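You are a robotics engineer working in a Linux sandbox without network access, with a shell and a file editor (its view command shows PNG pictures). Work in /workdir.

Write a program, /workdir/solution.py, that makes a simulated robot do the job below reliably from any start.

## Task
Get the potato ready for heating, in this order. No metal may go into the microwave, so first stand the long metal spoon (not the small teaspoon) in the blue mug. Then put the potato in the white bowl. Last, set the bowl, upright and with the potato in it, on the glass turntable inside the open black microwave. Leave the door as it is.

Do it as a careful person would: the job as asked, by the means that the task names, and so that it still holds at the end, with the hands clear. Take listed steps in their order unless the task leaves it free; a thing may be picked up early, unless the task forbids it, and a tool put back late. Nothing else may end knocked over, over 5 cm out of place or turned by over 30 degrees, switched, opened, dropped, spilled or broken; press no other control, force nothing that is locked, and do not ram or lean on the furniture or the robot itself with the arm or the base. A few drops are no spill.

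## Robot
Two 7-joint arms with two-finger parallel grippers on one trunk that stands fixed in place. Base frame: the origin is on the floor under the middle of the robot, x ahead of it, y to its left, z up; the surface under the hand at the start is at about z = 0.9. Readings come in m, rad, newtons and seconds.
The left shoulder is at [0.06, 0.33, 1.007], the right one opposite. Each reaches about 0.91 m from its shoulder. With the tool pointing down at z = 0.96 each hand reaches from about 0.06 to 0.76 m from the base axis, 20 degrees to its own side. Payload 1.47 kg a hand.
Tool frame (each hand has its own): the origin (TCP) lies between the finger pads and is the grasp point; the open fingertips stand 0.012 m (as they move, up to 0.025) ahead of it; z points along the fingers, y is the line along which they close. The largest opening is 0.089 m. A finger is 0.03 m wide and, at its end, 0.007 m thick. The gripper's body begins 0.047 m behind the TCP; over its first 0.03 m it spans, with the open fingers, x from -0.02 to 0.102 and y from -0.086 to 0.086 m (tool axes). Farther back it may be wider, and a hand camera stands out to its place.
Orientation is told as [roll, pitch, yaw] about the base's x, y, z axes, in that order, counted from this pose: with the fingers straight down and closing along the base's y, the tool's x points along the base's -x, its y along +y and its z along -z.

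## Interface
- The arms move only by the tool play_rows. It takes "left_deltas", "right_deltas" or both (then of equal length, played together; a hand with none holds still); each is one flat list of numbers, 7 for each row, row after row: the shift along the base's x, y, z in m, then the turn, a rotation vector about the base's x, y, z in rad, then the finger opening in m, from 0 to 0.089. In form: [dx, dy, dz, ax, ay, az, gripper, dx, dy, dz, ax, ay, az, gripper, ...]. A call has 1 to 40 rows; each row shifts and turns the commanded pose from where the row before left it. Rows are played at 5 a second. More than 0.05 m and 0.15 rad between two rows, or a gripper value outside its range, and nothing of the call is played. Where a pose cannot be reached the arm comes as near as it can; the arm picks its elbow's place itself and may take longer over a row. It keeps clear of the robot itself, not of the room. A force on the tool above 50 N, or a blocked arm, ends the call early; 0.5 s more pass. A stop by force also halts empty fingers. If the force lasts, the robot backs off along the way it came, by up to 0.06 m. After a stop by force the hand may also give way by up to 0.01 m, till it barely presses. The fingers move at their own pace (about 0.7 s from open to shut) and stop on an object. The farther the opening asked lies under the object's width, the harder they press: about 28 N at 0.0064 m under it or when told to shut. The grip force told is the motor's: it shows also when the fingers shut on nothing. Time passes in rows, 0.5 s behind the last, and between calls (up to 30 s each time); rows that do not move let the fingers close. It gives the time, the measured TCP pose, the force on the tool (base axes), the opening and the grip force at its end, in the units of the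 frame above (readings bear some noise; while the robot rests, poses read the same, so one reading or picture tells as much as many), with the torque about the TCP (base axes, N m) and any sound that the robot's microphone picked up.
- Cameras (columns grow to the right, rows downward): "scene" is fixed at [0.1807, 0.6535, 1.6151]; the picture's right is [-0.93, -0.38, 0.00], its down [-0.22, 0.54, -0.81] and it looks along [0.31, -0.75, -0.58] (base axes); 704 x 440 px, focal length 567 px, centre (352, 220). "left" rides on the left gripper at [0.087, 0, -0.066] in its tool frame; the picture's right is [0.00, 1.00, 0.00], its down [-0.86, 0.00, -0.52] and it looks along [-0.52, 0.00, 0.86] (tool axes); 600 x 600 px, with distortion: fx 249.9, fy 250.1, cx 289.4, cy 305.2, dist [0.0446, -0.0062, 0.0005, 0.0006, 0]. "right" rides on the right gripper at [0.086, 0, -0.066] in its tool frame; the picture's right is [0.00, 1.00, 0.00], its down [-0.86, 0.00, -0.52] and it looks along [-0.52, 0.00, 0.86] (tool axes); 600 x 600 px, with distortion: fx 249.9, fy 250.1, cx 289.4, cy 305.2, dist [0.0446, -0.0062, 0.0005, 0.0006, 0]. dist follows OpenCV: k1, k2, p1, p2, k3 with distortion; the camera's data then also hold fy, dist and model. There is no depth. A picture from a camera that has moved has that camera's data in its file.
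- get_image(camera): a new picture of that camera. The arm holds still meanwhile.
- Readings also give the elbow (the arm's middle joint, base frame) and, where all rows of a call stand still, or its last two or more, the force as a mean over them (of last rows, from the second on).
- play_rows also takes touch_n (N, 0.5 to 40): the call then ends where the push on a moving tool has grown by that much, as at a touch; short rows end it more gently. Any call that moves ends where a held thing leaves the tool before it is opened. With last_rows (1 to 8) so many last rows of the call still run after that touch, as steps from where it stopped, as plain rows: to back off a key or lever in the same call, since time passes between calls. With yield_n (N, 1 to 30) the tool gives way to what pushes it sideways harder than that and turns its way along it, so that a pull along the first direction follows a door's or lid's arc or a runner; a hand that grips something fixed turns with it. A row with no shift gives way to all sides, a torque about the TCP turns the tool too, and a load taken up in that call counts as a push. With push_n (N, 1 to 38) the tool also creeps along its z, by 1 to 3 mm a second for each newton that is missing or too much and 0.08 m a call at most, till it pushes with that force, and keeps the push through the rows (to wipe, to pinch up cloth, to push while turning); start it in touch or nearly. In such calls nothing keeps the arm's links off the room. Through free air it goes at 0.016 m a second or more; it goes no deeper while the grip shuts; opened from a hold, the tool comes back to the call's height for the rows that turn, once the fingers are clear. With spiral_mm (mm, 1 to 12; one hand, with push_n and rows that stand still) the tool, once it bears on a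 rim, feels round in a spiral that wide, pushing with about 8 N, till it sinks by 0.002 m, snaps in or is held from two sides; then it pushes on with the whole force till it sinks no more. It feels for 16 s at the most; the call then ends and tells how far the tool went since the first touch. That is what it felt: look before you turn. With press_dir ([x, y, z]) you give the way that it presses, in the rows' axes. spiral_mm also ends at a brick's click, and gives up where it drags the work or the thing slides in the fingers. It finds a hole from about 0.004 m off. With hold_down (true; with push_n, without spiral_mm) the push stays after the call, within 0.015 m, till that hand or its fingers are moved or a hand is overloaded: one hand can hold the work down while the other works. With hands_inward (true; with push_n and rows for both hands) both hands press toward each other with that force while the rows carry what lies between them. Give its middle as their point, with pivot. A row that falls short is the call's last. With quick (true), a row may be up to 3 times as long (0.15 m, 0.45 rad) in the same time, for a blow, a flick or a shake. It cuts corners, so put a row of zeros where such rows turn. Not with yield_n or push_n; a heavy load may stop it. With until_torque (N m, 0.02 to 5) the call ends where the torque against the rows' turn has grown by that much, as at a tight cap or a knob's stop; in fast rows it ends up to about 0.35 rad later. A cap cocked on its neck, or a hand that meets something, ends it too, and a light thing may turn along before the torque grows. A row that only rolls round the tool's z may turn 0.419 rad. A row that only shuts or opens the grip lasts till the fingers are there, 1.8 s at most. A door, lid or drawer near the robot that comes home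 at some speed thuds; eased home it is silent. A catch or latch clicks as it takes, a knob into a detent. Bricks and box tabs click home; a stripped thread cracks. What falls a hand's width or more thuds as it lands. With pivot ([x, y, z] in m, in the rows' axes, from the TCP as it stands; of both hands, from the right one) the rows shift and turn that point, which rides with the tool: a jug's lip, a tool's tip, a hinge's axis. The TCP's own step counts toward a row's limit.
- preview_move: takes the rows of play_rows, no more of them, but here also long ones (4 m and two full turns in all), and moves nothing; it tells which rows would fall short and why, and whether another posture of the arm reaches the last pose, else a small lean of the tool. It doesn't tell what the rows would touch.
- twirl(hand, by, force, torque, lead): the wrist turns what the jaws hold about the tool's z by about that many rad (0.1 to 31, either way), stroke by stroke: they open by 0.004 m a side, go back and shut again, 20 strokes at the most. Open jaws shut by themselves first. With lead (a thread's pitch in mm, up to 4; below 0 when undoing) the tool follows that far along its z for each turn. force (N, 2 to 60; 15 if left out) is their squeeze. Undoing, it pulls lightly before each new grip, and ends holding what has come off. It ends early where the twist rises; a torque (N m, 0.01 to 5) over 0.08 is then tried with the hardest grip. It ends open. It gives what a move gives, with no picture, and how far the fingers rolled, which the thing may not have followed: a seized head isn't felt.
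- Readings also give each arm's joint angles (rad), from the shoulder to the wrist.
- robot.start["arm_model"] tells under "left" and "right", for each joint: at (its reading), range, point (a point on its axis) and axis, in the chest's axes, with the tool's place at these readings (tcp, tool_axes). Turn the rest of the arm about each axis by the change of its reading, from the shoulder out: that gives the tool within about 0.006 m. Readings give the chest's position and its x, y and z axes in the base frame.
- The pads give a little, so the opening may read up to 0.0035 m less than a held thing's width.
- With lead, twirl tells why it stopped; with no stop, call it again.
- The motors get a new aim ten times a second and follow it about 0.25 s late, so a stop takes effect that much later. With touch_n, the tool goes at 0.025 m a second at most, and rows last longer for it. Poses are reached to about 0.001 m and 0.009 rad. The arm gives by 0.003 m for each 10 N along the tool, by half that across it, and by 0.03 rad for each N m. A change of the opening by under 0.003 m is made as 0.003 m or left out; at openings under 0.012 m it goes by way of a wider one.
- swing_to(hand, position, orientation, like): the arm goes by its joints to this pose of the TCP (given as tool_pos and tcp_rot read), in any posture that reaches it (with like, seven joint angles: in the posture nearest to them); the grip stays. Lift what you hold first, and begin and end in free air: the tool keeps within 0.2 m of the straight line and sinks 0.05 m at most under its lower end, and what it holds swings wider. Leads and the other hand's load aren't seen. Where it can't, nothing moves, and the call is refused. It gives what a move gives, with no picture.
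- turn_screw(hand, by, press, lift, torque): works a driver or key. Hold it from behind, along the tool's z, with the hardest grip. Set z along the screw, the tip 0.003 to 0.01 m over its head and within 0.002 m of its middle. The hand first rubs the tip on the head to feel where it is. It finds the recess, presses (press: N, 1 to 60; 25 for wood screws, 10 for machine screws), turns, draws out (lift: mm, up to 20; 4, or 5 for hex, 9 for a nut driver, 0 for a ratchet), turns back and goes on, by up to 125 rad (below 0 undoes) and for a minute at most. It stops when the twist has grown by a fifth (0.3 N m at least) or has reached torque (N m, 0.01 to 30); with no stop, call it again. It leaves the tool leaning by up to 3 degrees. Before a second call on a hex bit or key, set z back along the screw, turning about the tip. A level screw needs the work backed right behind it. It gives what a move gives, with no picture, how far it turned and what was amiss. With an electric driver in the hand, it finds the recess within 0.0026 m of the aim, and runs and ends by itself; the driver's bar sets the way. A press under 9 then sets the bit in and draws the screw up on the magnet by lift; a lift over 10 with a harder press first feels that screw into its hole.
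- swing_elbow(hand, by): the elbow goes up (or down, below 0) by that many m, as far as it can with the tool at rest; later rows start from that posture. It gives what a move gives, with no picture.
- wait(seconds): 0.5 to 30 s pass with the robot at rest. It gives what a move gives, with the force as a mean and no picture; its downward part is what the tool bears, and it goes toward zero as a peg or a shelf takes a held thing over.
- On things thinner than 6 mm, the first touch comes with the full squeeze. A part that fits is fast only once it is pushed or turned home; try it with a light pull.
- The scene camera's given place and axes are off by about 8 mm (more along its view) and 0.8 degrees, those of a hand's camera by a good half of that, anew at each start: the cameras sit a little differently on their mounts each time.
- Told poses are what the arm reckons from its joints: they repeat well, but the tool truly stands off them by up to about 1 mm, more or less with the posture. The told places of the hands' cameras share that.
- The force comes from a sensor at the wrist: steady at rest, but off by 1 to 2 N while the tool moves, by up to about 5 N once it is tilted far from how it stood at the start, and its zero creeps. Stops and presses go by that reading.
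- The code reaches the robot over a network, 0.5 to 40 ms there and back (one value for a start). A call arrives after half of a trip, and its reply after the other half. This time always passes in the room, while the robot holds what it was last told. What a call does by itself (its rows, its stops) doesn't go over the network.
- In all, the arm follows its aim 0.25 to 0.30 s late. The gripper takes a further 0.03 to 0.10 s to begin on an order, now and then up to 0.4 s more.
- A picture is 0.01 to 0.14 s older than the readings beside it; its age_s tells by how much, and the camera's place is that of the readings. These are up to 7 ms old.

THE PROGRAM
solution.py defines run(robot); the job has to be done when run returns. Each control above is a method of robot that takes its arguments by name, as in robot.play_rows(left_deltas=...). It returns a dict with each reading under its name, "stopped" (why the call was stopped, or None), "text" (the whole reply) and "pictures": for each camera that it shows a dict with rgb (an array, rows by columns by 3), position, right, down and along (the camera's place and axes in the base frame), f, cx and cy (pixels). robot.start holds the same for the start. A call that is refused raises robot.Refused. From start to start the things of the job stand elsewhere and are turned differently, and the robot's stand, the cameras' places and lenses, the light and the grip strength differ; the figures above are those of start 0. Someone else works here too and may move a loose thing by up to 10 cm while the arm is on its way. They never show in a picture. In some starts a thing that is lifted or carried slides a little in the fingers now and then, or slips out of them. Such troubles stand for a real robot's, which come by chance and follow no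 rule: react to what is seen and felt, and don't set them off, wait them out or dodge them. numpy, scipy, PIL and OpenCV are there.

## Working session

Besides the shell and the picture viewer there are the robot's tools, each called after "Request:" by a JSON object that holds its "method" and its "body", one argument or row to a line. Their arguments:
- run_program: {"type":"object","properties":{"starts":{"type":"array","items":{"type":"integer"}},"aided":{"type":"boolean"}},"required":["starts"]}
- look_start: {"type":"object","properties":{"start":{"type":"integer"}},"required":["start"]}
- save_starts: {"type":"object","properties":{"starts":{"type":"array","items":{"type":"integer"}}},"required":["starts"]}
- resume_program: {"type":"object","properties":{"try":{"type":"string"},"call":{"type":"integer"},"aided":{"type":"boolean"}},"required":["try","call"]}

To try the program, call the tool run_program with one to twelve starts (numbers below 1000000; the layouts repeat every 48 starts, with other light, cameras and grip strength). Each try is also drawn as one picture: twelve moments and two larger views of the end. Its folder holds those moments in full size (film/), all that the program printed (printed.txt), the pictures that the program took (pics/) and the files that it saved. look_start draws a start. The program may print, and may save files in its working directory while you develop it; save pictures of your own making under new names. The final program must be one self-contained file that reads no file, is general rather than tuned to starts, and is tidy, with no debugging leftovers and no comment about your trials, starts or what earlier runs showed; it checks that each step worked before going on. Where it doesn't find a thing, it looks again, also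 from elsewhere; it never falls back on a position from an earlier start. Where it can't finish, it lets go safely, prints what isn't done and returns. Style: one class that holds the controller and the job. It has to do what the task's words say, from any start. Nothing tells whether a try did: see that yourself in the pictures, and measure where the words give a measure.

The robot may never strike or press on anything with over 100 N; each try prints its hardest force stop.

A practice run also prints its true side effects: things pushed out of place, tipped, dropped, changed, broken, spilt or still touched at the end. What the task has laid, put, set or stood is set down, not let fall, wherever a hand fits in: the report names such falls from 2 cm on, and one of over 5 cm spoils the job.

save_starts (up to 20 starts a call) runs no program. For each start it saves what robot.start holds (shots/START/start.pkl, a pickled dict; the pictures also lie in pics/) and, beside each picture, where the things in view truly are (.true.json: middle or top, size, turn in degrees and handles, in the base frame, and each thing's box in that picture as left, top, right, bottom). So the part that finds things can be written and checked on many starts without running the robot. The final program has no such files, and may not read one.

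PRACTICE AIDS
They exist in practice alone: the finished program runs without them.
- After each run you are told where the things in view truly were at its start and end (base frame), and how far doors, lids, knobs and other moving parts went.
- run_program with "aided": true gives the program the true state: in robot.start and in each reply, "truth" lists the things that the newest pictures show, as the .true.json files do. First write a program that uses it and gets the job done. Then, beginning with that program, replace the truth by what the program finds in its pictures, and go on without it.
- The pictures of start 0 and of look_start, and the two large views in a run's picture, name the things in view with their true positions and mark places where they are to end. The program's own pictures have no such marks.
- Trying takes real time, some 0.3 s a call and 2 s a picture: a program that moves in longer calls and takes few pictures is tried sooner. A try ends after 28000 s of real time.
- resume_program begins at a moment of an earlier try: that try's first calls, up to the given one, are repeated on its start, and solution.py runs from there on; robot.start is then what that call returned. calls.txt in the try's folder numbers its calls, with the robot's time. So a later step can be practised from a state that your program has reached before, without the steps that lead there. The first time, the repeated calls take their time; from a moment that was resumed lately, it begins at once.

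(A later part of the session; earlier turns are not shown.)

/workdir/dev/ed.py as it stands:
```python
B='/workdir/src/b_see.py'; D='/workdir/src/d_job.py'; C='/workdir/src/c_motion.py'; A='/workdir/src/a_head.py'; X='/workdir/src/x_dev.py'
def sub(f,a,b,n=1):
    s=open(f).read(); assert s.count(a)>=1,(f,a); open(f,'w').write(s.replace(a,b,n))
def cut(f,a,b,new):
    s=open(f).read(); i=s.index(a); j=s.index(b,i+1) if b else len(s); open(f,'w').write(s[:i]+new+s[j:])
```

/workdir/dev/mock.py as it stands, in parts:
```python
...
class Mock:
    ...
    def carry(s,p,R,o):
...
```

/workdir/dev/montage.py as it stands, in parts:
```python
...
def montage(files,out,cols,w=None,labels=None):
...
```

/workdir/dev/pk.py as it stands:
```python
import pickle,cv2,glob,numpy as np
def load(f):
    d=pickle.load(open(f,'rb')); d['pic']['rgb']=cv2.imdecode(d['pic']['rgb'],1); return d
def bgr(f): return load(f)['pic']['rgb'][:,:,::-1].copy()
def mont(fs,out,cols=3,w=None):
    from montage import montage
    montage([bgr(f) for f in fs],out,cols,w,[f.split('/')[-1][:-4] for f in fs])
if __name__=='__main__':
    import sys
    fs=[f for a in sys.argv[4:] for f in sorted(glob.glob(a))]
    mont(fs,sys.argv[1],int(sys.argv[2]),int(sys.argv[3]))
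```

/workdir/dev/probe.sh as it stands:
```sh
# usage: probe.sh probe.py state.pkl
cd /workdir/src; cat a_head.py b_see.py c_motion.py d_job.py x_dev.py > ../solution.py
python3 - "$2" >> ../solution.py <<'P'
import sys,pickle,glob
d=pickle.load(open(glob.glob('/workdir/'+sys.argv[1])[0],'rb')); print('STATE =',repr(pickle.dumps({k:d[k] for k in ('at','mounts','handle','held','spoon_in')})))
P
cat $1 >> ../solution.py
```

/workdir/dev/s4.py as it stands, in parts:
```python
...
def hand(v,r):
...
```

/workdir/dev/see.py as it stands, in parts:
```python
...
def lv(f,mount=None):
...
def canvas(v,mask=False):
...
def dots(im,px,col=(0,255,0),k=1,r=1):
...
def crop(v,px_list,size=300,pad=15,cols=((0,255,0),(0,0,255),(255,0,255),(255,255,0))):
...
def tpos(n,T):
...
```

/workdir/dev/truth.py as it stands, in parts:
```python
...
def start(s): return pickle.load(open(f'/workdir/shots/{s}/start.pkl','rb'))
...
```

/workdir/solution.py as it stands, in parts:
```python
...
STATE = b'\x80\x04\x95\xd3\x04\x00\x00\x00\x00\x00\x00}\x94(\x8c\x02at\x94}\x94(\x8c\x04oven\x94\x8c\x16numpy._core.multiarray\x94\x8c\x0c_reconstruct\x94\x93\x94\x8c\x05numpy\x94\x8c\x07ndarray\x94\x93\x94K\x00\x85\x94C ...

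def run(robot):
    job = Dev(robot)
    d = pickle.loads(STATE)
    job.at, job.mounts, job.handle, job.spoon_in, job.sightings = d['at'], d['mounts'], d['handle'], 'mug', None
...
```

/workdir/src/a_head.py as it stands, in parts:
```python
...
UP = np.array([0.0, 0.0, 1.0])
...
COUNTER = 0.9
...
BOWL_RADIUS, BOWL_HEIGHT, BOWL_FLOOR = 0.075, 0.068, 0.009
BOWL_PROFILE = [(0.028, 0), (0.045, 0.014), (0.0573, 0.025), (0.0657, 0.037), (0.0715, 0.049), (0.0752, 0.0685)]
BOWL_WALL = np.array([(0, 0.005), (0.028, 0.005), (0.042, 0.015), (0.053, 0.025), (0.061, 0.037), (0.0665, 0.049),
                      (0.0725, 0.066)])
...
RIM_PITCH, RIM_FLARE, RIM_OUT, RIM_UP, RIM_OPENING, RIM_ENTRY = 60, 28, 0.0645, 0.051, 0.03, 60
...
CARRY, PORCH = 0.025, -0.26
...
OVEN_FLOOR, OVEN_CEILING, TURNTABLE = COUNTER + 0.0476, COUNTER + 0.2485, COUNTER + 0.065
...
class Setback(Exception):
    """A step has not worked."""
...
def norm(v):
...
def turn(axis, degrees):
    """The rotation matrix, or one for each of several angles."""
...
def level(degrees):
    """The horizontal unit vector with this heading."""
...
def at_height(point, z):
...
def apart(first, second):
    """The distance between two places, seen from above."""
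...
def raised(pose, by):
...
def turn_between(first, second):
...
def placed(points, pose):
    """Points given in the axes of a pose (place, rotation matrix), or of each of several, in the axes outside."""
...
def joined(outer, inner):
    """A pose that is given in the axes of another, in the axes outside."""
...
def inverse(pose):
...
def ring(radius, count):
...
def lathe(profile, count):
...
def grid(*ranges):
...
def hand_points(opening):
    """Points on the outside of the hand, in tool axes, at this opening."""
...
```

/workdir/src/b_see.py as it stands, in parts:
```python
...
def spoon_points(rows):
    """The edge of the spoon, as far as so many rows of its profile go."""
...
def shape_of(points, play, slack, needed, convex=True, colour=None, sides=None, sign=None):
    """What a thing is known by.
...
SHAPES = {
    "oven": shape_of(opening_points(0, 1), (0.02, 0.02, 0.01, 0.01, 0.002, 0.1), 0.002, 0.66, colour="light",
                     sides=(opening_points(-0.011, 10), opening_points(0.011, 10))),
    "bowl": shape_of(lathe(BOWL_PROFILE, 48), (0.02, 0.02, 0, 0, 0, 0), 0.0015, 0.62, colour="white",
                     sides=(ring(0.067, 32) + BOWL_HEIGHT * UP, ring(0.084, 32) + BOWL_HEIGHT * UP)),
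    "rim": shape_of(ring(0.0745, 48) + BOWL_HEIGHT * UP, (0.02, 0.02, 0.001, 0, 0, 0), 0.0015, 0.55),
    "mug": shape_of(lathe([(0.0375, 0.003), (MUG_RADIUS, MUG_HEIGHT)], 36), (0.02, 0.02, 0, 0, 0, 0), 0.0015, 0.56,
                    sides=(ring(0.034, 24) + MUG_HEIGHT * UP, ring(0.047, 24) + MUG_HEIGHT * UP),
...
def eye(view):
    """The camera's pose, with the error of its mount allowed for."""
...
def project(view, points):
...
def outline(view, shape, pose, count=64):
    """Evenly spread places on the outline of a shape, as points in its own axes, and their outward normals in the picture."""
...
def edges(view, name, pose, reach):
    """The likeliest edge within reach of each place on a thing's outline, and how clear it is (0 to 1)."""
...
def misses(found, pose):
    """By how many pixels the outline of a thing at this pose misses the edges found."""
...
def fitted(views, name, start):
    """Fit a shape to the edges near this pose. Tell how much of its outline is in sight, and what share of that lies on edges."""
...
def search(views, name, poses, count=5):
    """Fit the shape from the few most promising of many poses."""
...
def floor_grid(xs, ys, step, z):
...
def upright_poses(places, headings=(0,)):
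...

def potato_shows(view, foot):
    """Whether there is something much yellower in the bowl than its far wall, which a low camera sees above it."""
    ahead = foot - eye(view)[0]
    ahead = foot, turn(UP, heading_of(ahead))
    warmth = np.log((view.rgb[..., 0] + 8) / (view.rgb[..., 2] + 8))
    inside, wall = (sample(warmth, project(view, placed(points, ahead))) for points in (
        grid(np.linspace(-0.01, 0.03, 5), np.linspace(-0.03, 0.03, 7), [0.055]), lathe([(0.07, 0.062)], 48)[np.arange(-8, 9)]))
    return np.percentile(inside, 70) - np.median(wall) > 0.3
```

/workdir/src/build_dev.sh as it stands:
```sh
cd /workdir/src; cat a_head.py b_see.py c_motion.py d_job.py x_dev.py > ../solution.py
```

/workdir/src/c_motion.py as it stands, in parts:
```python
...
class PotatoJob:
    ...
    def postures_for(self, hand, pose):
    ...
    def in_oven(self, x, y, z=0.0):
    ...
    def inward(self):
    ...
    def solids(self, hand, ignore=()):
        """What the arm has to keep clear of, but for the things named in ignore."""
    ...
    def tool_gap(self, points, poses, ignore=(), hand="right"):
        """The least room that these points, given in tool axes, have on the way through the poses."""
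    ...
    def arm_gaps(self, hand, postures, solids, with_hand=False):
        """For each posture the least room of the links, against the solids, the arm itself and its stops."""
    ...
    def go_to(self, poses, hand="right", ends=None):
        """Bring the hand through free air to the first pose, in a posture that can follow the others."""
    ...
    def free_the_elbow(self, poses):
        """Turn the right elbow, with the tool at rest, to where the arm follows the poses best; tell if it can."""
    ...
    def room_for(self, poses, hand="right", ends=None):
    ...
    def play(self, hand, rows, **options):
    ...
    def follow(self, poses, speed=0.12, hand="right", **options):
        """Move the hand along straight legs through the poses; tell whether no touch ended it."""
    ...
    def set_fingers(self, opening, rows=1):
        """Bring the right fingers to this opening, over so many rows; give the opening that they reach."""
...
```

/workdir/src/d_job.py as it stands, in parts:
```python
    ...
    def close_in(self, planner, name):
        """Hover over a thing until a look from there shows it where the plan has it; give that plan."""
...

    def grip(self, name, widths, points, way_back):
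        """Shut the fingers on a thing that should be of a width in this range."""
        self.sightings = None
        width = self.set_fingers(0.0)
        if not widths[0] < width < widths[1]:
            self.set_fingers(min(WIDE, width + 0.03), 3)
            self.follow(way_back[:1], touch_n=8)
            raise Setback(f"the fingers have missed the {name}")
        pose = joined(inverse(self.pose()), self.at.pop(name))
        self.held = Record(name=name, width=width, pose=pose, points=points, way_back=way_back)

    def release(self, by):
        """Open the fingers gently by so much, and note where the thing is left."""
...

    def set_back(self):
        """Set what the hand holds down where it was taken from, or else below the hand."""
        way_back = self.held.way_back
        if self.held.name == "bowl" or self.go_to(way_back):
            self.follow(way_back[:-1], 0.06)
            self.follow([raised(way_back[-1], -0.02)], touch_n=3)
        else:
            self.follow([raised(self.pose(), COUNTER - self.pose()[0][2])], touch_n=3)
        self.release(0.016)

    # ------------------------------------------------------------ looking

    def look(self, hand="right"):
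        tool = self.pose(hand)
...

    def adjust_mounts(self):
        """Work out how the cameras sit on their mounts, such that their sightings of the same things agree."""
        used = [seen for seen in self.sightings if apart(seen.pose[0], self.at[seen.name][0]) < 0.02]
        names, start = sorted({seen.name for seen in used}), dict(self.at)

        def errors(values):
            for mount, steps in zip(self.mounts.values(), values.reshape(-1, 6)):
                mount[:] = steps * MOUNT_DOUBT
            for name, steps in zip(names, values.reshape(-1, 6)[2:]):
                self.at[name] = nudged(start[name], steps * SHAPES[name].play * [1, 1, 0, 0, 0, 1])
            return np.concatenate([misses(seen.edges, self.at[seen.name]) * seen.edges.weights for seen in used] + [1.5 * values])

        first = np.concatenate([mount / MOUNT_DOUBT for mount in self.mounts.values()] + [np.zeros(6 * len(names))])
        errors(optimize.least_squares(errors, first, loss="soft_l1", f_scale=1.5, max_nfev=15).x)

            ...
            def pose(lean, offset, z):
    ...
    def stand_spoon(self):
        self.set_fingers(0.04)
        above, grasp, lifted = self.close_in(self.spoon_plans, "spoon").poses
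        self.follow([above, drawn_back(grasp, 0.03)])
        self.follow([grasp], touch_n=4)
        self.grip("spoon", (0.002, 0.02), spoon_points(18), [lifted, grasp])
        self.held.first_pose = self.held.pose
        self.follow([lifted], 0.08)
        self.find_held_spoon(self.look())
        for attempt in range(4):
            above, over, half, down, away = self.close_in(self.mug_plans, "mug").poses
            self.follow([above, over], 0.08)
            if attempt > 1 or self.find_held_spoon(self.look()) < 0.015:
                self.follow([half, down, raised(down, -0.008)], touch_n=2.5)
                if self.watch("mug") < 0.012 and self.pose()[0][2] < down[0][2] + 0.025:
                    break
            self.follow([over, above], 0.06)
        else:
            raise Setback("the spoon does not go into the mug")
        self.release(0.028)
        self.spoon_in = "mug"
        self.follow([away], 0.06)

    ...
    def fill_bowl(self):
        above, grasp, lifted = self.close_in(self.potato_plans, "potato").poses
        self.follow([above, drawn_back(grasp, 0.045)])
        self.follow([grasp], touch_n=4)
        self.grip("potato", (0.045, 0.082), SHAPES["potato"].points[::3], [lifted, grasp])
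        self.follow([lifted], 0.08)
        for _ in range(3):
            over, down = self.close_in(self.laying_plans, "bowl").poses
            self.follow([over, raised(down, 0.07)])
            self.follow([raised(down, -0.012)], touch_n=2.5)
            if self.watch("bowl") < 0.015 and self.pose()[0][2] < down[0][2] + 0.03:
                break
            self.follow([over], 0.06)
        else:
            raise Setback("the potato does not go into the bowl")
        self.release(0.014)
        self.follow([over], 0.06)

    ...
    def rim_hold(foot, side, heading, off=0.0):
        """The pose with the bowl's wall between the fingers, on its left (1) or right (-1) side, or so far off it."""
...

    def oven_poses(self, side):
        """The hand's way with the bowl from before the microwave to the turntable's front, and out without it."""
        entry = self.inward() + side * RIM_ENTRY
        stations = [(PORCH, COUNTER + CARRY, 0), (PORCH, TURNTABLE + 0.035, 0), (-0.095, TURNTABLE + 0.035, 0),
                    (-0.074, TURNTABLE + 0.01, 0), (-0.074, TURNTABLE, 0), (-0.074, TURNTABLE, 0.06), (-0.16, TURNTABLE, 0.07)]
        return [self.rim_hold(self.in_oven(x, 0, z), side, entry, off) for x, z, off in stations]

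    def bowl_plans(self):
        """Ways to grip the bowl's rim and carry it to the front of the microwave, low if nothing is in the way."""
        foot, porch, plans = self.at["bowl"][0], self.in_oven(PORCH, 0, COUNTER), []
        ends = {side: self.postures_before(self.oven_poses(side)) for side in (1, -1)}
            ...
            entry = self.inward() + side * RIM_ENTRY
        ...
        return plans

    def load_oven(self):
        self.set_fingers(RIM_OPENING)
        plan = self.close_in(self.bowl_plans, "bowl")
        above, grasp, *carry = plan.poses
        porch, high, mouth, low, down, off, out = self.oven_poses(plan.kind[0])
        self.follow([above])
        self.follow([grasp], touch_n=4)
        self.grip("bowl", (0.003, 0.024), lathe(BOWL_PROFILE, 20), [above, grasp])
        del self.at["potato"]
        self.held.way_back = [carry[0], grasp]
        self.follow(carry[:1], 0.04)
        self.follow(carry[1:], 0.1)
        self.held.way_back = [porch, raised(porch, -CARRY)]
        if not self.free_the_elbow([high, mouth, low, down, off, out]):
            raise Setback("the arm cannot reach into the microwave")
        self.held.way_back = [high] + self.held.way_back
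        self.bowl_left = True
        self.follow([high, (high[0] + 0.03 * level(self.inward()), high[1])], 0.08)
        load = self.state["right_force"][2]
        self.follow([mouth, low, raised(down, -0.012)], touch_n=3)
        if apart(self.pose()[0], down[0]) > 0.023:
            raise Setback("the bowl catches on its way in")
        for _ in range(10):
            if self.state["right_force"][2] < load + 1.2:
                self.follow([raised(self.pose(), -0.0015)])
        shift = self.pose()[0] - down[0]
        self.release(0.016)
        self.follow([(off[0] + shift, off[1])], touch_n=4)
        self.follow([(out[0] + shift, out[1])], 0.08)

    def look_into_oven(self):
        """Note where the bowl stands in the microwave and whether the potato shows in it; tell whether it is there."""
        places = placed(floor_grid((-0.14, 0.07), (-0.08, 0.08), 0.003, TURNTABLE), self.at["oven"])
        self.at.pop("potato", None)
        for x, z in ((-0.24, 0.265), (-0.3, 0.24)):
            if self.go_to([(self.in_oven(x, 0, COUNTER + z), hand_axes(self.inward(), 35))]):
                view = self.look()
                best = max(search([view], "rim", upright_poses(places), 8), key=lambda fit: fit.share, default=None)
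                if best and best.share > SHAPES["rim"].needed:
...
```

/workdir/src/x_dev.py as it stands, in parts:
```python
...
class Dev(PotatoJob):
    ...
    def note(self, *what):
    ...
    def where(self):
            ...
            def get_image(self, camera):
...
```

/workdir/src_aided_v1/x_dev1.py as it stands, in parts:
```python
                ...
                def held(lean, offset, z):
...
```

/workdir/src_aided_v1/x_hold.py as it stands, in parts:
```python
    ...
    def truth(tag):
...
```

Request:
{"method": "resume_program", "body": {
  "try": "020_start2044",
  "call": 82,
  "aided": true
}}

```text
start 2044: the program ran to its end; ended at 156 s after 3 calls; force stops 0; side effects: white bowl is still touched; picture: runs/023_start2044/film.png
truly, at the start (base frame, m): spoon middle [0.475, -0.064, 0.959], turned -81.0 degrees; mug middle [0.365, 0.052, 0.947], turned -162.0 degrees; potato middle [0.274, -0.178, 0.926], turned -61.0 degrees; cereal bowl middle [0.48, -0.12, 0.934], turned -90.0 degrees; microwave cavity top [0.873, -0.28, 0.965], turned -106.0 degrees; microwave door middle [0.611, 0.012, 1.042], turned to 100.0 degrees (shut 0.0, open 100.0); phone charger middle [0.816, -0.088, 1.186], turned -16.0 degrees; bun top middle [0.601, 0.3, 0.95]; beef patty middle [0.601, 0.297, 0.928]; brown sauce bottle flip lid middle [0.83, 0.26, 1.1], turned to -0.0 degrees (shut 0.0, open 150.0); bun base middle [0.599, 0.3, 0.914]; burger plate middle [0.6, 0.3, 0.91], turned -90.0 degrees; wallet flap middle [0.878, -0.165, 1.186], turned to -0.0 degrees (shut 0.0, open 175.0); wallet middle [0.878, -0.165, 1.178], turned -105.0 degrees; sheet of kitchen paper middle [0.81, 0.115, 0.9], its own corners [[0.705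, 0.215, 0.9], [0.705, 0.015, 0.9], [0.915, 0.015, 0.9], [0.915, 0.215, 0.9]], 100% lying open; tissue pack middle [0.828, -0.252, 1.185], turned -105.0 degrees
truly, at the end (base frame, m): spoon middle [0.375, 0.032, 0.983], turned 74.0 degrees; mug middle [0.365, 0.052, 0.947], turned -162.0 degrees; potato middle [0.801, -0.258, 1.0], turned -71.0 degrees; cereal bowl middle [0.804, -0.258, 0.999], turned -149.0 degrees; glass turntable dish middle [0.873, -0.28, 0.964], turned -106.0 degrees; turntable carrier middle [0.873, -0.28, 0.954], turned to -0.1 degrees (shut 0.0, open 360.0); microwave middle [0.855, -0.323, 1.037], turned -106.0 degrees; weight down key middle [0.652, -0.443, 1.012], slid to -0.0 (shut 0.0, open 0.001); stop key middle [0.653, -0.439, 0.976], slid to -0.0 (shut 0.0, open 0.001); countdown key middle [0.652, -0.443, 0.997], slid to -0.0 (shut 0.0, open 0.001); tissue pack middle [0.828, -0.252, 1.185], turned -105.0 degrees; wrapped oat bar middle [0.825, -0.337, 1.182], turned -106.0 degrees; relish sachet middle [0.791, -0.379, 1.18]; cook power key middle [0.648, -0.459, 1.031], slid to -0.0 (shut 0.0, open 0.001); thaw by time key middle [0.652, -0.444, 1.101], slid to -0.0 (shut 0.0, open 0.001); door release button middle [0.652, -0.458, 0.93], slid to -0.0 (shut 0.0, open 0.007)
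truly, parts that move: microwave door turns from 0 (shut) to 100 (open) degrees: 100 at the start, 100 to 100 on the way, 100 at the end; brown sauce bottle flip lid turns from 0 (shut) to 150 (open) degrees: -0 at the start, -0 to -0 on the way, -0 at the end; wallet flap turns from 0 (shut) to 175 (open) degrees: -0 at the start, -0 to -0 on the way, -0 at the end; stop key slides from 0 (shut) to 1 (open) mm: -0 at the start, -0 to -0 on the way, -0 at the end; countdown key slides from 0 (shut) to 1 (open) mm: -0 at the start, -0 to -0 on the way, -0 at the end; weight down key slides from 0 (shut) to 1 (open) mm: -0 at the start, -0 to -0 on the way, -0 at the end; door release button slides from 0 (shut) to 7 (open) mm: -0 at the start, -0 to -0 on the way, -0 at the end; cook power key slides from 0 (shut) to 1 (open) mm: -0 at the start, -0 to -0 on the way, -0 at the end
now tilt 1 [24. 55. 39.] z -14 0.0149 20.5 [0.3, 0.2, -3.0] [-0.13, 0.31, 0.03]
```

```bash
cd /workdir/dev && python3 pk.py /tmp/a.png 3 500 '../runs/022*/p01*' '../runs/023*/p0[12]*'
```

```text
(no output)
```

View /tmp/a.png

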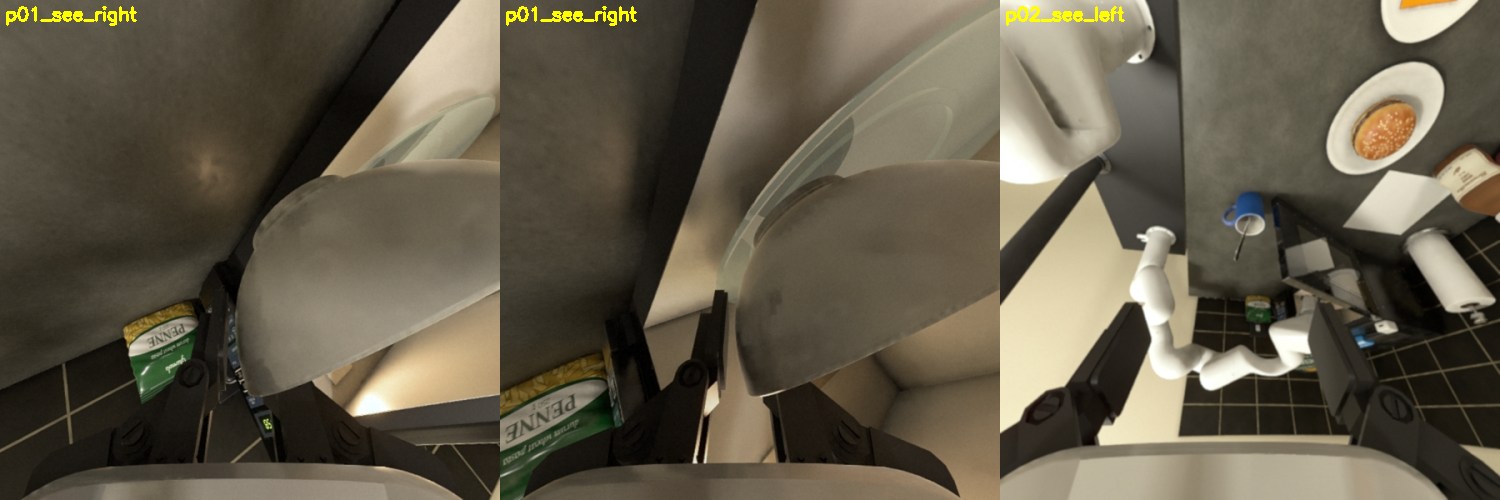

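```bash
cd /workdir && cat > src/x_p3.py <<'E'

def run(robot):
    job = Dev(robot)
    d = pickle.loads(STATE)
    job.at, job.mounts, job.handle, job.spoon_in, job.sightings = d['at'], d['mounts'], d['handle'], 'mug', None
    job.opening['right'] = RIM_OPENING
    plan = min(job.bowl_plans(), key=lambda plan: norm(plan.poses[1][0] - job.pose()[0]) + norm(turn_between(plan.poses[1][1], job.pose()[1])) + plan.kind[2])
    above, grasp, *carry = plan.poses
    porch, high, mouth, low, down, off, out = job.oven_poses(plan.kind[0])
    def see(tag):
        job.look()
        t = [t for t in robot.get_image(camera='right')['truth'] if 'bowl' in t['name']][0]; s = job.state
        print(tag, t['tilt'], ((np.array(t['centre']) - job.pose()[0]) @ job.pose()[1] * 1000).round(), round((t['centre'][2] - job.pose()[0][2]) * 1000), s['right_opening'])
    job.grip("bowl", (0.003, 0.024), lathe(BOWL_PROFILE, 20), [above, grasp]); see('grip')
    job.follow(carry, 0.1); see('porch')
    for o in (0.016, 0.018, 0.021):
        job.follow([porch], 0.08)
        job.play('right', [[0] * 6 + [o]] * 2 + [[0] * 7] * 4); see('loose')
        job.follow([high], 0.08); see('high')
        job.follow([mouth], 0.08); see('mouth')
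        job.follow([high], 0.08)
E
sh dev/probe.sh x_p3.py 'runs/020_start2044/p25*'
```

```text
(no output)
```

Request:
{"method": "resume_program", "body": {
  "try": "020_start2044",
  "call": 77,
  "aided": true
}}

```text
start 2044: the program ran to its end; ended at 187 s after 39 calls; force stops 0; side effects: white bowl is still touched; picture: runs/024_start2044/film.png
truly, at the start (base frame, m): spoon middle [0.475, -0.064, 0.959], turned -81.0 degrees; mug middle [0.365, 0.052, 0.947], turned -162.0 degrees; potato middle [0.274, -0.178, 0.926], turned -61.0 degrees; cereal bowl middle [0.48, -0.12, 0.934], turned -90.0 degrees; microwave cavity top [0.873, -0.28, 0.965], turned -106.0 degrees; microwave door middle [0.611, 0.012, 1.042], turned to 100.0 degrees (shut 0.0, open 100.0); phone charger middle [0.816, -0.088, 1.186], turned -16.0 degrees; bun top middle [0.601, 0.3, 0.95]; beef patty middle [0.601, 0.297, 0.928]; brown sauce bottle flip lid middle [0.83, 0.26, 1.1], turned to -0.0 degrees (shut 0.0, open 150.0); bun base middle [0.599, 0.3, 0.914]; burger plate middle [0.6, 0.3, 0.91], turned -90.0 degrees; wallet flap middle [0.878, -0.165, 1.186], turned to -0.0 degrees (shut 0.0, open 175.0); wallet middle [0.878, -0.165, 1.178], turned -105.0 degrees; sheet of kitchen paper middle [0.81, 0.115, 0.9], its own corners [[0.705, 0.215, 0.9], [0.705, 0.015, 0.9], [0.915, 0.015, 0.9], [0.915, 0.215, 0.9]], 100% lying open; tissue pack middle [0.828, -0.252, 1.185], turned -105.0 degrees
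truly, at the end (base frame, m): spoon middle [0.375, 0.032, 0.983], turned 74.0 degrees; mug middle [0.365, 0.052, 0.947], turned -162.0 degrees; potato middle [0.629, -0.2, 1.023], turned -79.0 degrees; cereal bowl middle [0.624, -0.201, 1.023], turned -154.0 degrees; microwave door middle [0.611, 0.012, 1.042], turned to 100.0 degrees (shut 0.0, open 100.0); weight down key middle [0.652, -0.443, 1.012], slid to -0.0 (shut 0.0, open 0.001); thaw by time key middle [0.652, -0.444, 1.101], slid to -0.0 (shut 0.0, open 0.001); countdown key middle [0.652, -0.443, 0.997], slid to -0.0 (shut 0.0, open 0.001); cook power key middle [0.648, -0.459, 1.031], slid to -0.0 (shut 0.0, open 0.001); weight up key middle [0.644, -0.474, 1.012], slid to -0.0 (shut 0.0, open 0.001); ten sec key middle [0.642, -0.479, 1.046], slid to -0.0 (shut 0.0, open 0.001); thaw by weight key middle [0.643, -0.474, 1.101], slid to -0.0 (shut 0.0, open 0.001); time of day key middle [0.644, -0.474, 0.997], slid to -0.0 (shut 0.0, open 0.001); start key middle [0.643, -0.477, 0.977], slid to -0.0 (shut 0.0, open 0.001); door release button middle [0.652, -0.458, 0.93], slid to -0.0 (shut 0.0, open 0.007); tissue pack middle [0.828, -0.252, 1.185], turned -105.0 degrees
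truly, parts that move: microwave door turns from 0 (shut) to 100 (open) degrees: 100 at the start, 100 to 100 on the way, 100 at the end; brown sauce bottle flip lid turns from 0 (shut) to 150 (open) degrees: -0 at the start, -0 to -0 on the way, -0 at the end; wallet flap turns from 0 (shut) to 175 (open) degrees: -0 at the start, -0 to -0 on the way, -0 at the end; stop key slides from 0 (shut) to 1 (open) mm: -0 at the start, -0 to -0 on the way, -0 at the end; countdown key slides from 0 (shut) to 1 (open) mm: -0 at the start, -0 to -0 on the way, -0 at the end; weight down key slides from 0 (shut) to 1 (open) mm: -0 at the start, -0 to -0 on the way, -0 at the end; door release button slides from 0 (shut) to 7 (open) mm: -0 at the start, -0 to -0 on the way, -0 at the end; cook power key slides from 0 (shut) to 1 (open) mm: -0 at the start, -0 to -0 on the way, -0 at the end
grip 0 [23. 55. 40.] -15 0.0149
porch 1 [23. 54. 38.] -14 0.0149
loose 10 [34. 44. 51.] -34 0.0184
high 10 [33. 44. 50.] -32 0.0184
mouth 10 [33. 44. 50.] -32 0.0184
loose 10 [36. 44. 51.] -35 0.0184
high 9 [37. 45. 50.] -33 0.018
mouth 9 [37. 45. 50.] -33 0.018
loose 10 [38. 46. 51.] -35 0.0175
high 9 [37. 46. 50.] -33 0.0175
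mouth 6 [32. 48. 45.] -26 0.0156
```

```bash
cd /workdir/dev && python3 - <<'E'
from ed import *
sub(B,'''    "rim": shape_of(ring(0.0745, 48) + BOWL_HEIGHT * UP, (0.02, 0.02, 0.001, 0, 0, 0), 0.0015, 0.55),
''','''    "held bowl": shape_of(lathe(BOWL_FOOT + BOWL_PROFILE[1:], 72), (0.01, 0.01, 0.01, 0.15, 0.15, 0), 0.0008, 0.6),
    "rim": shape_of(ring(0.0745, 48) + BOWL_HEIGHT * UP, (0.02, 0.02, 0.002, 0.03, 0.03, 0), 0.0015, 0.55),
''')
sub(A,'BOWL_WALL =','BOWL_FOOT = [(0.028, 0)]\nBOWL_WALL =')
E
cat > t_bowl.py <<'E'
from see import *
def sagged(tool,held):
    """The ways for the bowl to have sagged in the fingers from this pose in the hand."""
    grip=placed(tool[0],inverse(joined(tool,held)))
    tangent=np.cross(grip,UP)
    out=[]
    for tilt,pivot,drop in grid([0,7,14,21],[-8,0,8],[0,0.007,0.014]):
        t=turn(tangent,tilt)@turn(grip*[1,1,0],pivot)
        out.append(joined(joined(tool,held),(grip-t@grip-drop*UP,t)))
    return out
if __name__=='__main__':
  ims=[]; first=None
  for f in sorted(glob.glob(sys.argv[1])):
    d=pk.load(f); v=lv(f,d['mounts']['right']); t=v.T['cereal bowl']; t0=time.time()
    fits=[fitted([v],'held bowl',p) for p in sagged(v.tool,d['held'].pose)]
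    fits.sort(key=lambda x:-x.share*x.seen); b=fits[0]
    print(f[-22:],t['tilt'],'%.1fs'%(time.time()-t0),*['| %.2f/%.2f tilt %.0f e %s'%(b.share,b.seen,np.degrees(np.arccos(b.pose[1][2,2])),((placed(0.034*UP,b.pose)-t['centre'])*1000).round()) for b in (fits[0],fits[4])])
    im=canvas(v); e=b.edges[0]; px=project(v,placed(e.points,b.pose)); dots(im,px[e.seen],r=2); dots(im,px[~e.seen],(0,0,255),r=2); ims.append(im)
  montage(ims[::3],'/tmp/a.png',4,400)
E
python3 t_bowl.py '../runs/024*/p*right.pkl'
```

```text
2044/p01_see_right.pkl 0 0.7s | 0.58/0.70 tilt 6 e [ 2. -1. -4.] | 0.36/0.77 tilt 5 e [ 2. -4. -3.]
2044/p02_see_right.pkl 1 0.7s | 0.50/0.72 tilt 4 e [-1. -2. -3.] | 0.46/0.72 tilt 4 e [-1. -1. -2.]
2044/p03_see_right.pkl 10 0.7s | 0.52/0.84 tilt 12 e [ 7. -8.  2.] | 0.51/0.80 tilt 13 e [-1. -2. -2.]
2044/p04_see_right.pkl 10 0.6s | 0.59/0.80 tilt 13 e [-2. -2. -3.] | 0.54/0.78 tilt 13 e [-2. -2. -3.]
2044/p05_see_right.pkl 10 0.6s | 0.52/0.80 tilt 13 e [-1. -2. -4.] | 0.52/0.78 tilt 13 e [-1. -2. -4.]
2044/p06_see_right.pkl 10 0.6s | 0.50/0.80 tilt 13 e [-2. -2. -3.] | 0.48/0.77 tilt 7 e [ 1. -4.  3.]
2044/p07_see_right.pkl 9 0.6s | 0.54/0.80 tilt 13 e [-1. -2. -4.] | 0.51/0.81 tilt 10 e [ 8. -8.  1.]
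2044/p08_see_right.pkl 9 0.4s | 0.61/0.81 tilt 9 e [-0. -1.  1.] | 0.51/0.80 tilt 13 e [-1. -2. -4.]
2044/p09_see_right.pkl 10 0.4s | 0.54/0.77 tilt 13 e [-2. -1. -3.] | 0.52/0.77 tilt 13 e [-2. -1. -3.]
2044/p10_see_right.pkl 9 0.4s | 0.58/0.77 tilt 13 e [-1. -2. -3.] | 0.56/0.77 tilt 13 e [-1. -2. -3.]
2044/p11_see_right.pkl 6 0.4s | 0.52/0.75 tilt 10 e [-1. -2. -4.] | 0.49/0.77 tilt 8 e [-1. -2. -2.]
```

View /tmp/a.png

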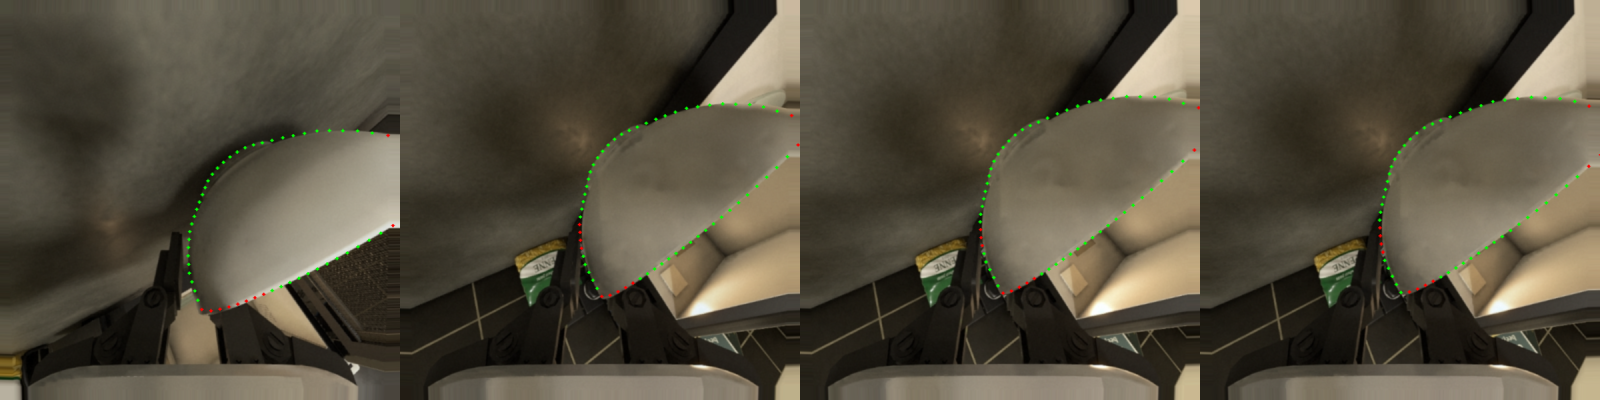

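```bash
cd /workdir/dev && cat > v3.py <<'E'
from see import *
ims=[]
for f in ['../runs/023_start2044/p01_see_right.pkl','../runs/022_start2044/p01_see_right.pkl']:
    d=pk.load(f); v=lv(f,d['mounts']['right']); t=v.T['cereal bowl']; pose=(np.array(t['centre'])-0.034*UP,np.eye(3))
    pts,n=outline(v,SHAPES['held bowl'],pose,90); px=project(v,placed(pts,pose))
    e=edges(v,'held bowl',pose,0.004); m=misses(e,pose); dep=placed(placed(e.points,pose),inverse(eye(v)))[:,2]
    print([(round(p[2]*1000),round(x*z/250*1000,1)) for p,x,z,w in zip(e.points,m,dep,e.weights) if w>0.5][::2])
    v.rgb=np.clip(v.rgb*1.5,0,255); ims.append(crop(v,[px[(px<600).all(1)]],600,10))
montage(ims,'/tmp/a.png',2,600)
E
python3 v3.py | sed 's/np.float64//g'
```

```text
[(68, (-1.5)), (68, (-1.4)), (68, (-1.5)), (68, (-1.4)), (68, (-1.6)), (68, (-1.5)), (68, (-1.5)), (66, (-1.1)), (56, (-1.1)), (46, (-0.8)), (37, (-0.8)), (29, (0.2)), (24, (-0.2)), (15, (0.0)), (6, (-3.6)), (0, (-3.1)), (0, (-2.3)), (0, (-2.2)), (1, (-2.5)), (11, (1.6)), (19, (1.4)), (25, (2.5)), (37, (2.2))]
[(68, (-1.3)), (68, (-1.4)), (68, (-1.4)), (68, (-1.4)), (68, (-1.4)), (68, (-1.4)), (68, (-3.6)), (61, (-2.9)), (51, (0.6)), (41, (0.4)), (33, (-0.6)), (25, (-0.3)), (20, (-0.6)), (6, (-3.6)), (0, (-3.1)), (0, (-2.3)), (0, (-2.2)), (3, (-2.6)), (13, (1.7)), (19, (2.3)), (25, (2.6)), (33, (2.2)), (42, (2.6))]
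```

View /tmp/a.png

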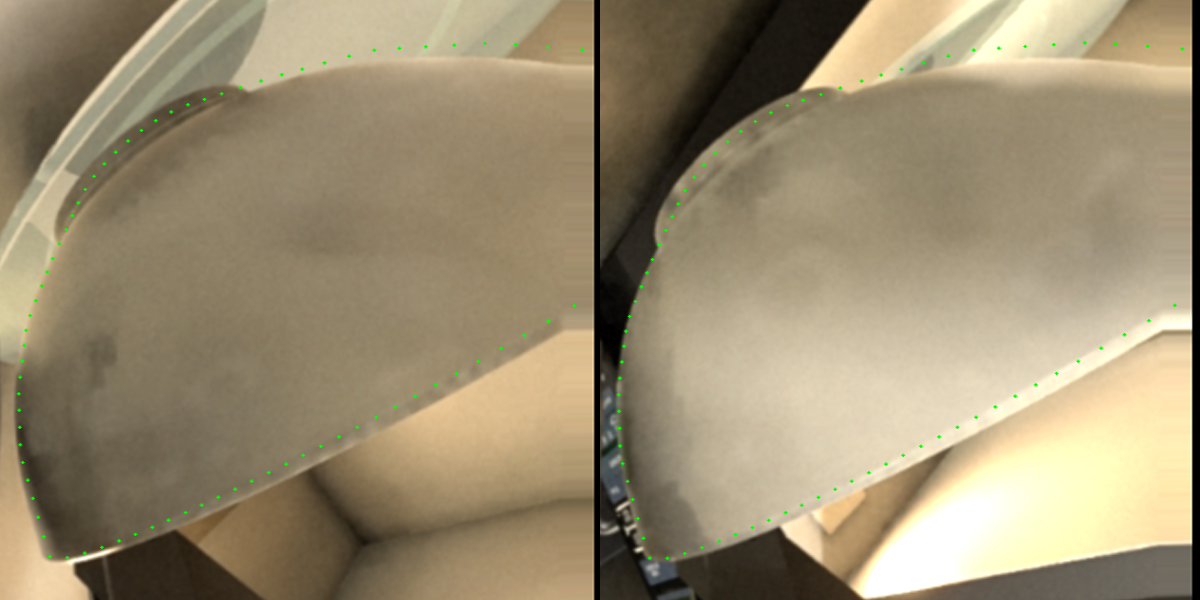

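```bash
cd /workdir/dev && python3 - <<'E'
from ed import *
sub(A,'BOWL_FOOT = [(0.028, 0)]\n','')
sub(A,'[(0.028, 0), (0.045, 0.014), (0.0573, 0.025), (0.0657, 0.037), (0.0715, 0.049), (0.0752, 0.0685)]','[(0.0325, 0), (0.0505, 0.0195), (0.0612, 0.031), (0.068, 0.043), (0.0725, 0.055), (0.0752, 0.0688)]')
sub(B,'lathe(BOWL_FOOT + BOWL_PROFILE[1:], 72)','lathe(BOWL_PROFILE, 72)')
E
python3 t_bowl.py '../runs/02[14]*/p*right.pkl'
```

```text
2044/p01_see_right.pkl 1 0.6s | 0.71/0.73 tilt 1 e [-0. -1.  0.] | 0.34/0.67 tilt 14 e [ -0.  -2. -13.]
2044/p03_see_right.pkl 0 0.6s | 0.72/0.73 tilt 1 e [-1. -1. -0.] | 0.26/0.67 tilt 25 e [ -7.  -5. -24.]
2044/p05_see_right.pkl 0 0.6s | 0.66/0.73 tilt 0 e [-2. -1.  1.] | 0.32/0.64 tilt 6 e [-4. -2.  3.]
2044/p07_see_right.pkl 0 0.6s | 0.65/0.72 tilt 1 e [-1. -0.  0.] | 0.36/0.75 tilt 13 e [-4.  2.  4.]
2044/p09_see_right.pkl 0 0.6s | 0.65/0.72 tilt 1 e [-1. -1. -0.] | 0.55/0.73 tilt 0 e [-1. -1.  0.]
2044/p11_see_right.pkl 0 0.6s | 0.68/0.72 tilt 1 e [-1. -1. -1.] | 0.41/0.78 tilt 2 e [ 1. -3. -1.]
2044/p01_see_right.pkl 0 0.6s | 0.69/0.73 tilt 2 e [ 0. -1. -1.] | 0.36/0.69 tilt 10 e [ -4.  -3. -10.]
2044/p02_see_right.pkl 1 0.5s | 0.67/0.70 tilt 2 e [-1. -0.  1.] | 0.42/0.78 tilt 4 e [ 2. -2. -1.]
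2044/p03_see_right.pkl 10 0.6s | 0.78/0.83 tilt 11 e [-1. -1.  1.] | 0.79/0.81 tilt 11 e [-1. -1.  1.]
2044/p04_see_right.pkl 10 0.6s | 0.68/0.83 tilt 11 e [-2. -1.  0.] | 0.67/0.83 tilt 11 e [-2. -1.  0.]
2044/p05_see_right.pkl 10 0.5s | 0.68/0.84 tilt 11 e [-0. -1. -0.] | 0.68/0.84 tilt 11 e [-1. -1. -0.]
2044/p06_see_right.pkl 10 0.6s | 0.71/0.84 tilt 11 e [-1. -1.  0.] | 0.72/0.81 tilt 11 e [-1. -1.  0.]
2044/p07_see_right.pkl 9 0.6s | 0.70/0.80 tilt 10 e [-1. -1. -0.] | 0.69/0.80 tilt 10 e [-1. -1. -0.]
2044/p08_see_right.pkl 9 0.5s | 0.68/0.81 tilt 10 e [-1. -1.  0.] | 0.67/0.81 tilt 10 e [-1. -1.  0.]
2044/p09_see_right.pkl 10 0.5s | 0.78/0.78 tilt 11 e [-2. -0.  0.] | 0.77/0.78 tilt 11 e [-2. -1.  0.]
2044/p10_see_right.pkl 9 0.5s | 0.72/0.80 tilt 10 e [-1. -1.  0.] | 0.71/0.78 tilt 10 e [-1. -1. -0.]
2044/p11_see_right.pkl 6 0.6s | 0.65/0.77 tilt 7 e [-1. -1. -0.] | 0.64/0.77 tilt 6 e [-1. -1. -0.]
```

```bash
cd /workdir/dev && cat > job0.py <<'E'
import sys,pickle,glob,time; sys.path.insert(0,'/workdir/dev')
exec(''.join(open(f'/workdir/src/{n}.py').read() for n in ('a_head','b_see','c_motion','d_job')))
class Stub: pass
def job_at(f):
    f=glob.glob(f)[0]; d=pickle.load(open(f,'rb')); r=Stub(); r.start=pickle.load(open('/workdir/shots/0/start.pkl','rb'))
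    J=PotatoJob(r); J.state=d['last']; J.at=d['at']; J.mounts=d['mounts']; J.handle=d.get('handle',0); J.held=d['held']; J.spoon_in=d['spoon_in']; J.sightings=None
    return J,d
E
cat > t_roof.py <<'E'
from job0 import *
J,d=job_at('../runs/024*/p05*')
first=J.held.pose
sag=(np.array([0,0,0]),)
for side in (1,-1):
  for x in (-0.095,-0.085,-0.074,-0.066,-0.058):
    row=[]
    for z in (0,0.01,0.02,0.035):
        P=J.rim_hold(J.in_oven(x,0,TURNTABLE+z),side,J.inward()+side*RIM_ENTRY)
        g=J.tool_gap(hand_points(0.03),[P],['turntable','bowl','potato'])
        po=J.postures_for('right',P); a=J.arm_gaps('right',po,J.solids('right',['bowl'])).max()
        row.append('%.0f/%.0f'%(g*1000,a*1000))
    print(side,x,*row)
E
python3 t_roof.py
```

```text
1 -0.095 34/50 27/50 21/50 12/50
1 -0.085 26/50 20/50 13/50 4/50
1 -0.074 18/50 11/50 7/50 -2/50
1 -0.066 12/50 7/50 -1/50 -7/50
1 -0.058 8/46 0/46 -2/46 -9/46
-1 -0.095 34/50 27/50 21/50 12/50
-1 -0.085 26/50 20/50 13/50 4/50
-1 -0.074 18/50 11/50 7/50 -2/50
-1 -0.066 12/50 7/50 -1/50 -7/50
-1 -0.058 8/46 0/46 -2/46 -9/46
```

```bash
cd /workdir/dev && python3 - <<'E'
from ed import *
sub(B,'0.0008, 0.6),','0.0008, 0.48),')
sub(B,'''def potato_shows''','''def sagged_poses(tool, held):
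    """The ways for the bowl to have sagged between the fingers from this pose in the hand."""
    grip, poses = inverse(held)[0], []
    for tilt, pivot, drop in grid([0, 7, 14, 21], [-8, 0, 8], [0, 0.007, 0.014]):
        sag = turn(np.cross(grip, UP), tilt) @ turn(at_height(grip, 0), pivot)
        poses.append(joined(joined(tool, held), (grip - sag @ grip - drop * UP, sag)))
    return poses


def potato_shows''')
sub(D,'''    def adjust_mounts''','''    def find_held_bowl(self):
        """Measure how the bowl hangs in the fingers; tell whether it has slid."""
        view, tool = self.look(), self.pose()
        thought = joined(tool, self.held.pose)
        best = max((fitted([view], "held bowl", pose) for pose in [thought] + sagged_poses(tool, self.held.first_pose)),
                   key=lambda fit: fit.share)
        slid = best.share > SHAPES["held bowl"].needed and norm(best.pose[0] - thought[0]) > 0.006
        if slid:
            self.held.pose = joined(inverse(tool), best.pose)
        return slid

    def adjust_mounts''')
sub(D,'''pose=pose, points=points, way_back=way_back)
''','''pose=pose, first_pose=pose, points=points, way_back=way_back)

    def as_held(self, poses):
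        """These poses of the hand, corrected for how far the held thing has slid since it was gripped."""
        return [joined(joined(pose, self.held.first_pose), inverse(self.held.pose)) for pose in poses]

    def settle(self, load):
        """Lower the hand bit by bit until it bears clearly less than this load."""
        for _ in range(10):
            if self.state["right_force"][2] < load + 1.2:
                self.follow([raised(self.pose(), -0.0015)])
''')
sub(D,'''        self.held.first_pose = self.held.pose
''','')
cut(D,'    def set_back(self)','    # ------------------------------------------------------------ looking','''    def set_back(self):
        """Set what the hand holds down where it was taken from, or else below the hand."""
        *way, down = self.as_held(self.held.way_back)
        if self.held.name == "bowl" or self.go_to([*way, down]):
            self.follow(way, 0.06)
        else:
            down = at_height(self.pose()[0], COUNTER + 0.03), self.pose()[1]
        load = self.state["right_force"][2]
        self.follow([raised(down, -0.025)], touch_n=3)
        self.settle(load)
        self.release(0.016)

''')
cut(D,'    def oven_poses','    def bowl_plans','''    def oven_poses(self, side):
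        """The hand's way with the bowl from before the microwave to the turntable's front, and out without it."""
        entry = self.inward() + side * RIM_ENTRY
        stations = [(PORCH, COUNTER + CARRY, 0), (PORCH, TURNTABLE + 0.035, 0), (-0.095, TURNTABLE + 0.035, 0),
                    (-0.071, TURNTABLE + 0.012, 0), (-0.07, TURNTABLE, 0), (-0.074, TURNTABLE, 0.06), (-0.16, TURNTABLE, 0.07)]
        return [self.rim_hold(self.in_oven(x, 0, z), side, entry, off) for x, z, off in stations]

''')
cut(D,'    def load_oven','    def look_into_oven','''    def load_oven(self):
        self.set_fingers(RIM_OPENING)
        plan = self.close_in(self.bowl_plans, "bowl")
        above, grasp, *carry = plan.poses
        self.follow([above])
        self.follow([grasp], touch_n=4)
        self.grip("bowl", (0.003, 0.024), lathe(BOWL_PROFILE, 20), above, [carry[0], grasp])
        del self.at["potato"]
        self.follow(carry[:1], 0.04)
        self.find_held_bowl()
        self.follow(self.as_held(carry), 0.1)
        self.put_bowl_in(*self.oven_poses(plan.kind[0]))

    def put_bowl_in(self, porch, high, mouth, low, down, off, out):
        self.held.way_back = [porch, raised(porch, -CARRY)]
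        self.find_held_bowl()
        if not self.free_the_elbow(self.as_held([high, mouth, low, down, off, out])):
            raise Setback("the arm cannot reach into the microwave")
        self.held.way_back.insert(0, high)
        self.bowl_left = True
        self.follow(self.as_held([high, (high[0] + 0.085 * level(self.inward()), high[1])]), 0.08)
        self.find_held_bowl()
        for _ in range(5):
            way, load = self.as_held([mouth, low, raised(down, -0.012)]), self.state["right_force"][2]
            if self.tool_gap(hand_points(self.held.width), way, ["turntable"]) < 0.001 or self.room_for(way) < 0.003:
                raise Setback("the bowl hangs too crooked to go into the microwave")
            self.follow(way, touch_n=3)
            if not self.find_held_bowl() and apart(self.pose()[0], way[-1][0]) < 0.008:
                break
        else:
            raise Setback("the bowl catches on its way in")
        self.settle(load)
        self.release(0.016)
        p, r = self.pose()
        self.follow([(p + off[0] - down[0], r)], touch_n=4)
        self.follow([(p + out[0] - down[0], r)], 0.08)

''')
sub(D,'def grip(self, name, widths, points, way_back):','def grip(self, name, widths, points, above, way_back):')
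sub(D,'self.follow(way_back[:1], touch_n=8)','self.follow([above], touch_n=8)')
sub(D,'spoon_points(18), [lifted, grasp])','spoon_points(18), above, [lifted, grasp])')
sub(D,'.points[::3], [lifted, grasp])','.points[::3], above, [lifted, grasp])')
sub(X,'''    def grip(self''','''    def find_held_bowl(self):
        global fitted
        real, fits = fitted, []
        def spy(*a):
            fits.append(real(*a)); return fits[-1]
        fitted = spy
        try: result = PotatoJob.find_held_bowl(self)
        finally: fitted = real
        pose = joined(self.pose(), self.held.pose); b = max(fits, key=lambda f: f.share); c = self.truth.get('bowl', [np.zeros(3)])[0]
        self.note(f'  heldbowl {result} {b.share:.2f} tilt {np.degrees(np.arccos(b.pose[1][2, 2])):.0f} fit e={norm(placed(0.034 * UP, b.pose) - c) * 1000:.0f} kept e={norm(placed(0.034 * UP, pose) - c) * 1000:.0f}', self.where())
        return result

    def grip(self''')
E
cat >> sum.py <<'E'
    print('       heldbowl',*[m.group(1)[0]+m.group(2)+'/'+m.group(3)+'°/'+m.group(4) for l in L for m in [re.search(r'heldbowl (\w+) ([\d.]+) tilt (\d+) fit e=(\d+)',l)] if m],'| oven',*[l.split('in oven')[1].replace('True','T').replace('False','F') for l in L if 'in oven' in l])
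E
cd ..; sh src/build_dev.sh; cd dev; cat > t_rim.py <<'E'
from see import *
rows=[]
for f in sorted(glob.glob('../runs/0[12]*/p*lookinto*')):
    if '2044/' in f and not 35<int(f.split('/p')[-1].split('_')[0])<38 and '/p26' not in f: continue
    d=pk.load(f); v=lv(f,d['mounts']['right']); c=tpos('bowl',v.T)
    if c is None: continue
    places = placed(floor_grid((-0.14, 0.07), (-0.08, 0.08), 0.003, TURNTABLE), d['at']["oven"])
    b=max(search([v],'rim',upright_poses(places),8),key=lambda x:x.share,default=None)
    e=placed(BOWL_HEIGHT*UP,b.pose)-c; rows.append([b.share,e@level(-16)*1000,e@level(74)*1000])
    if '2044/' in f or b.share<0.7: print(v.name,np.round(rows[-1],2),potato_shows(v,at_height(c,TURNTABLE)))
print(len(rows),np.percentile(rows,[0,10,50,90,100],axis=0).round(2))
E
python3 t_rim.py
```

```text
start2044 p26_lookintooven_right [  0.36 184.05   0.94] False
53 [[  0.36  -0.86  -3.23]
 [  0.84   1.02  -1.92]
 [  0.89   3.04  -0.42]
 [  0.91   5.34   0.71]
 [  0.92 184.05   1.81]]
```

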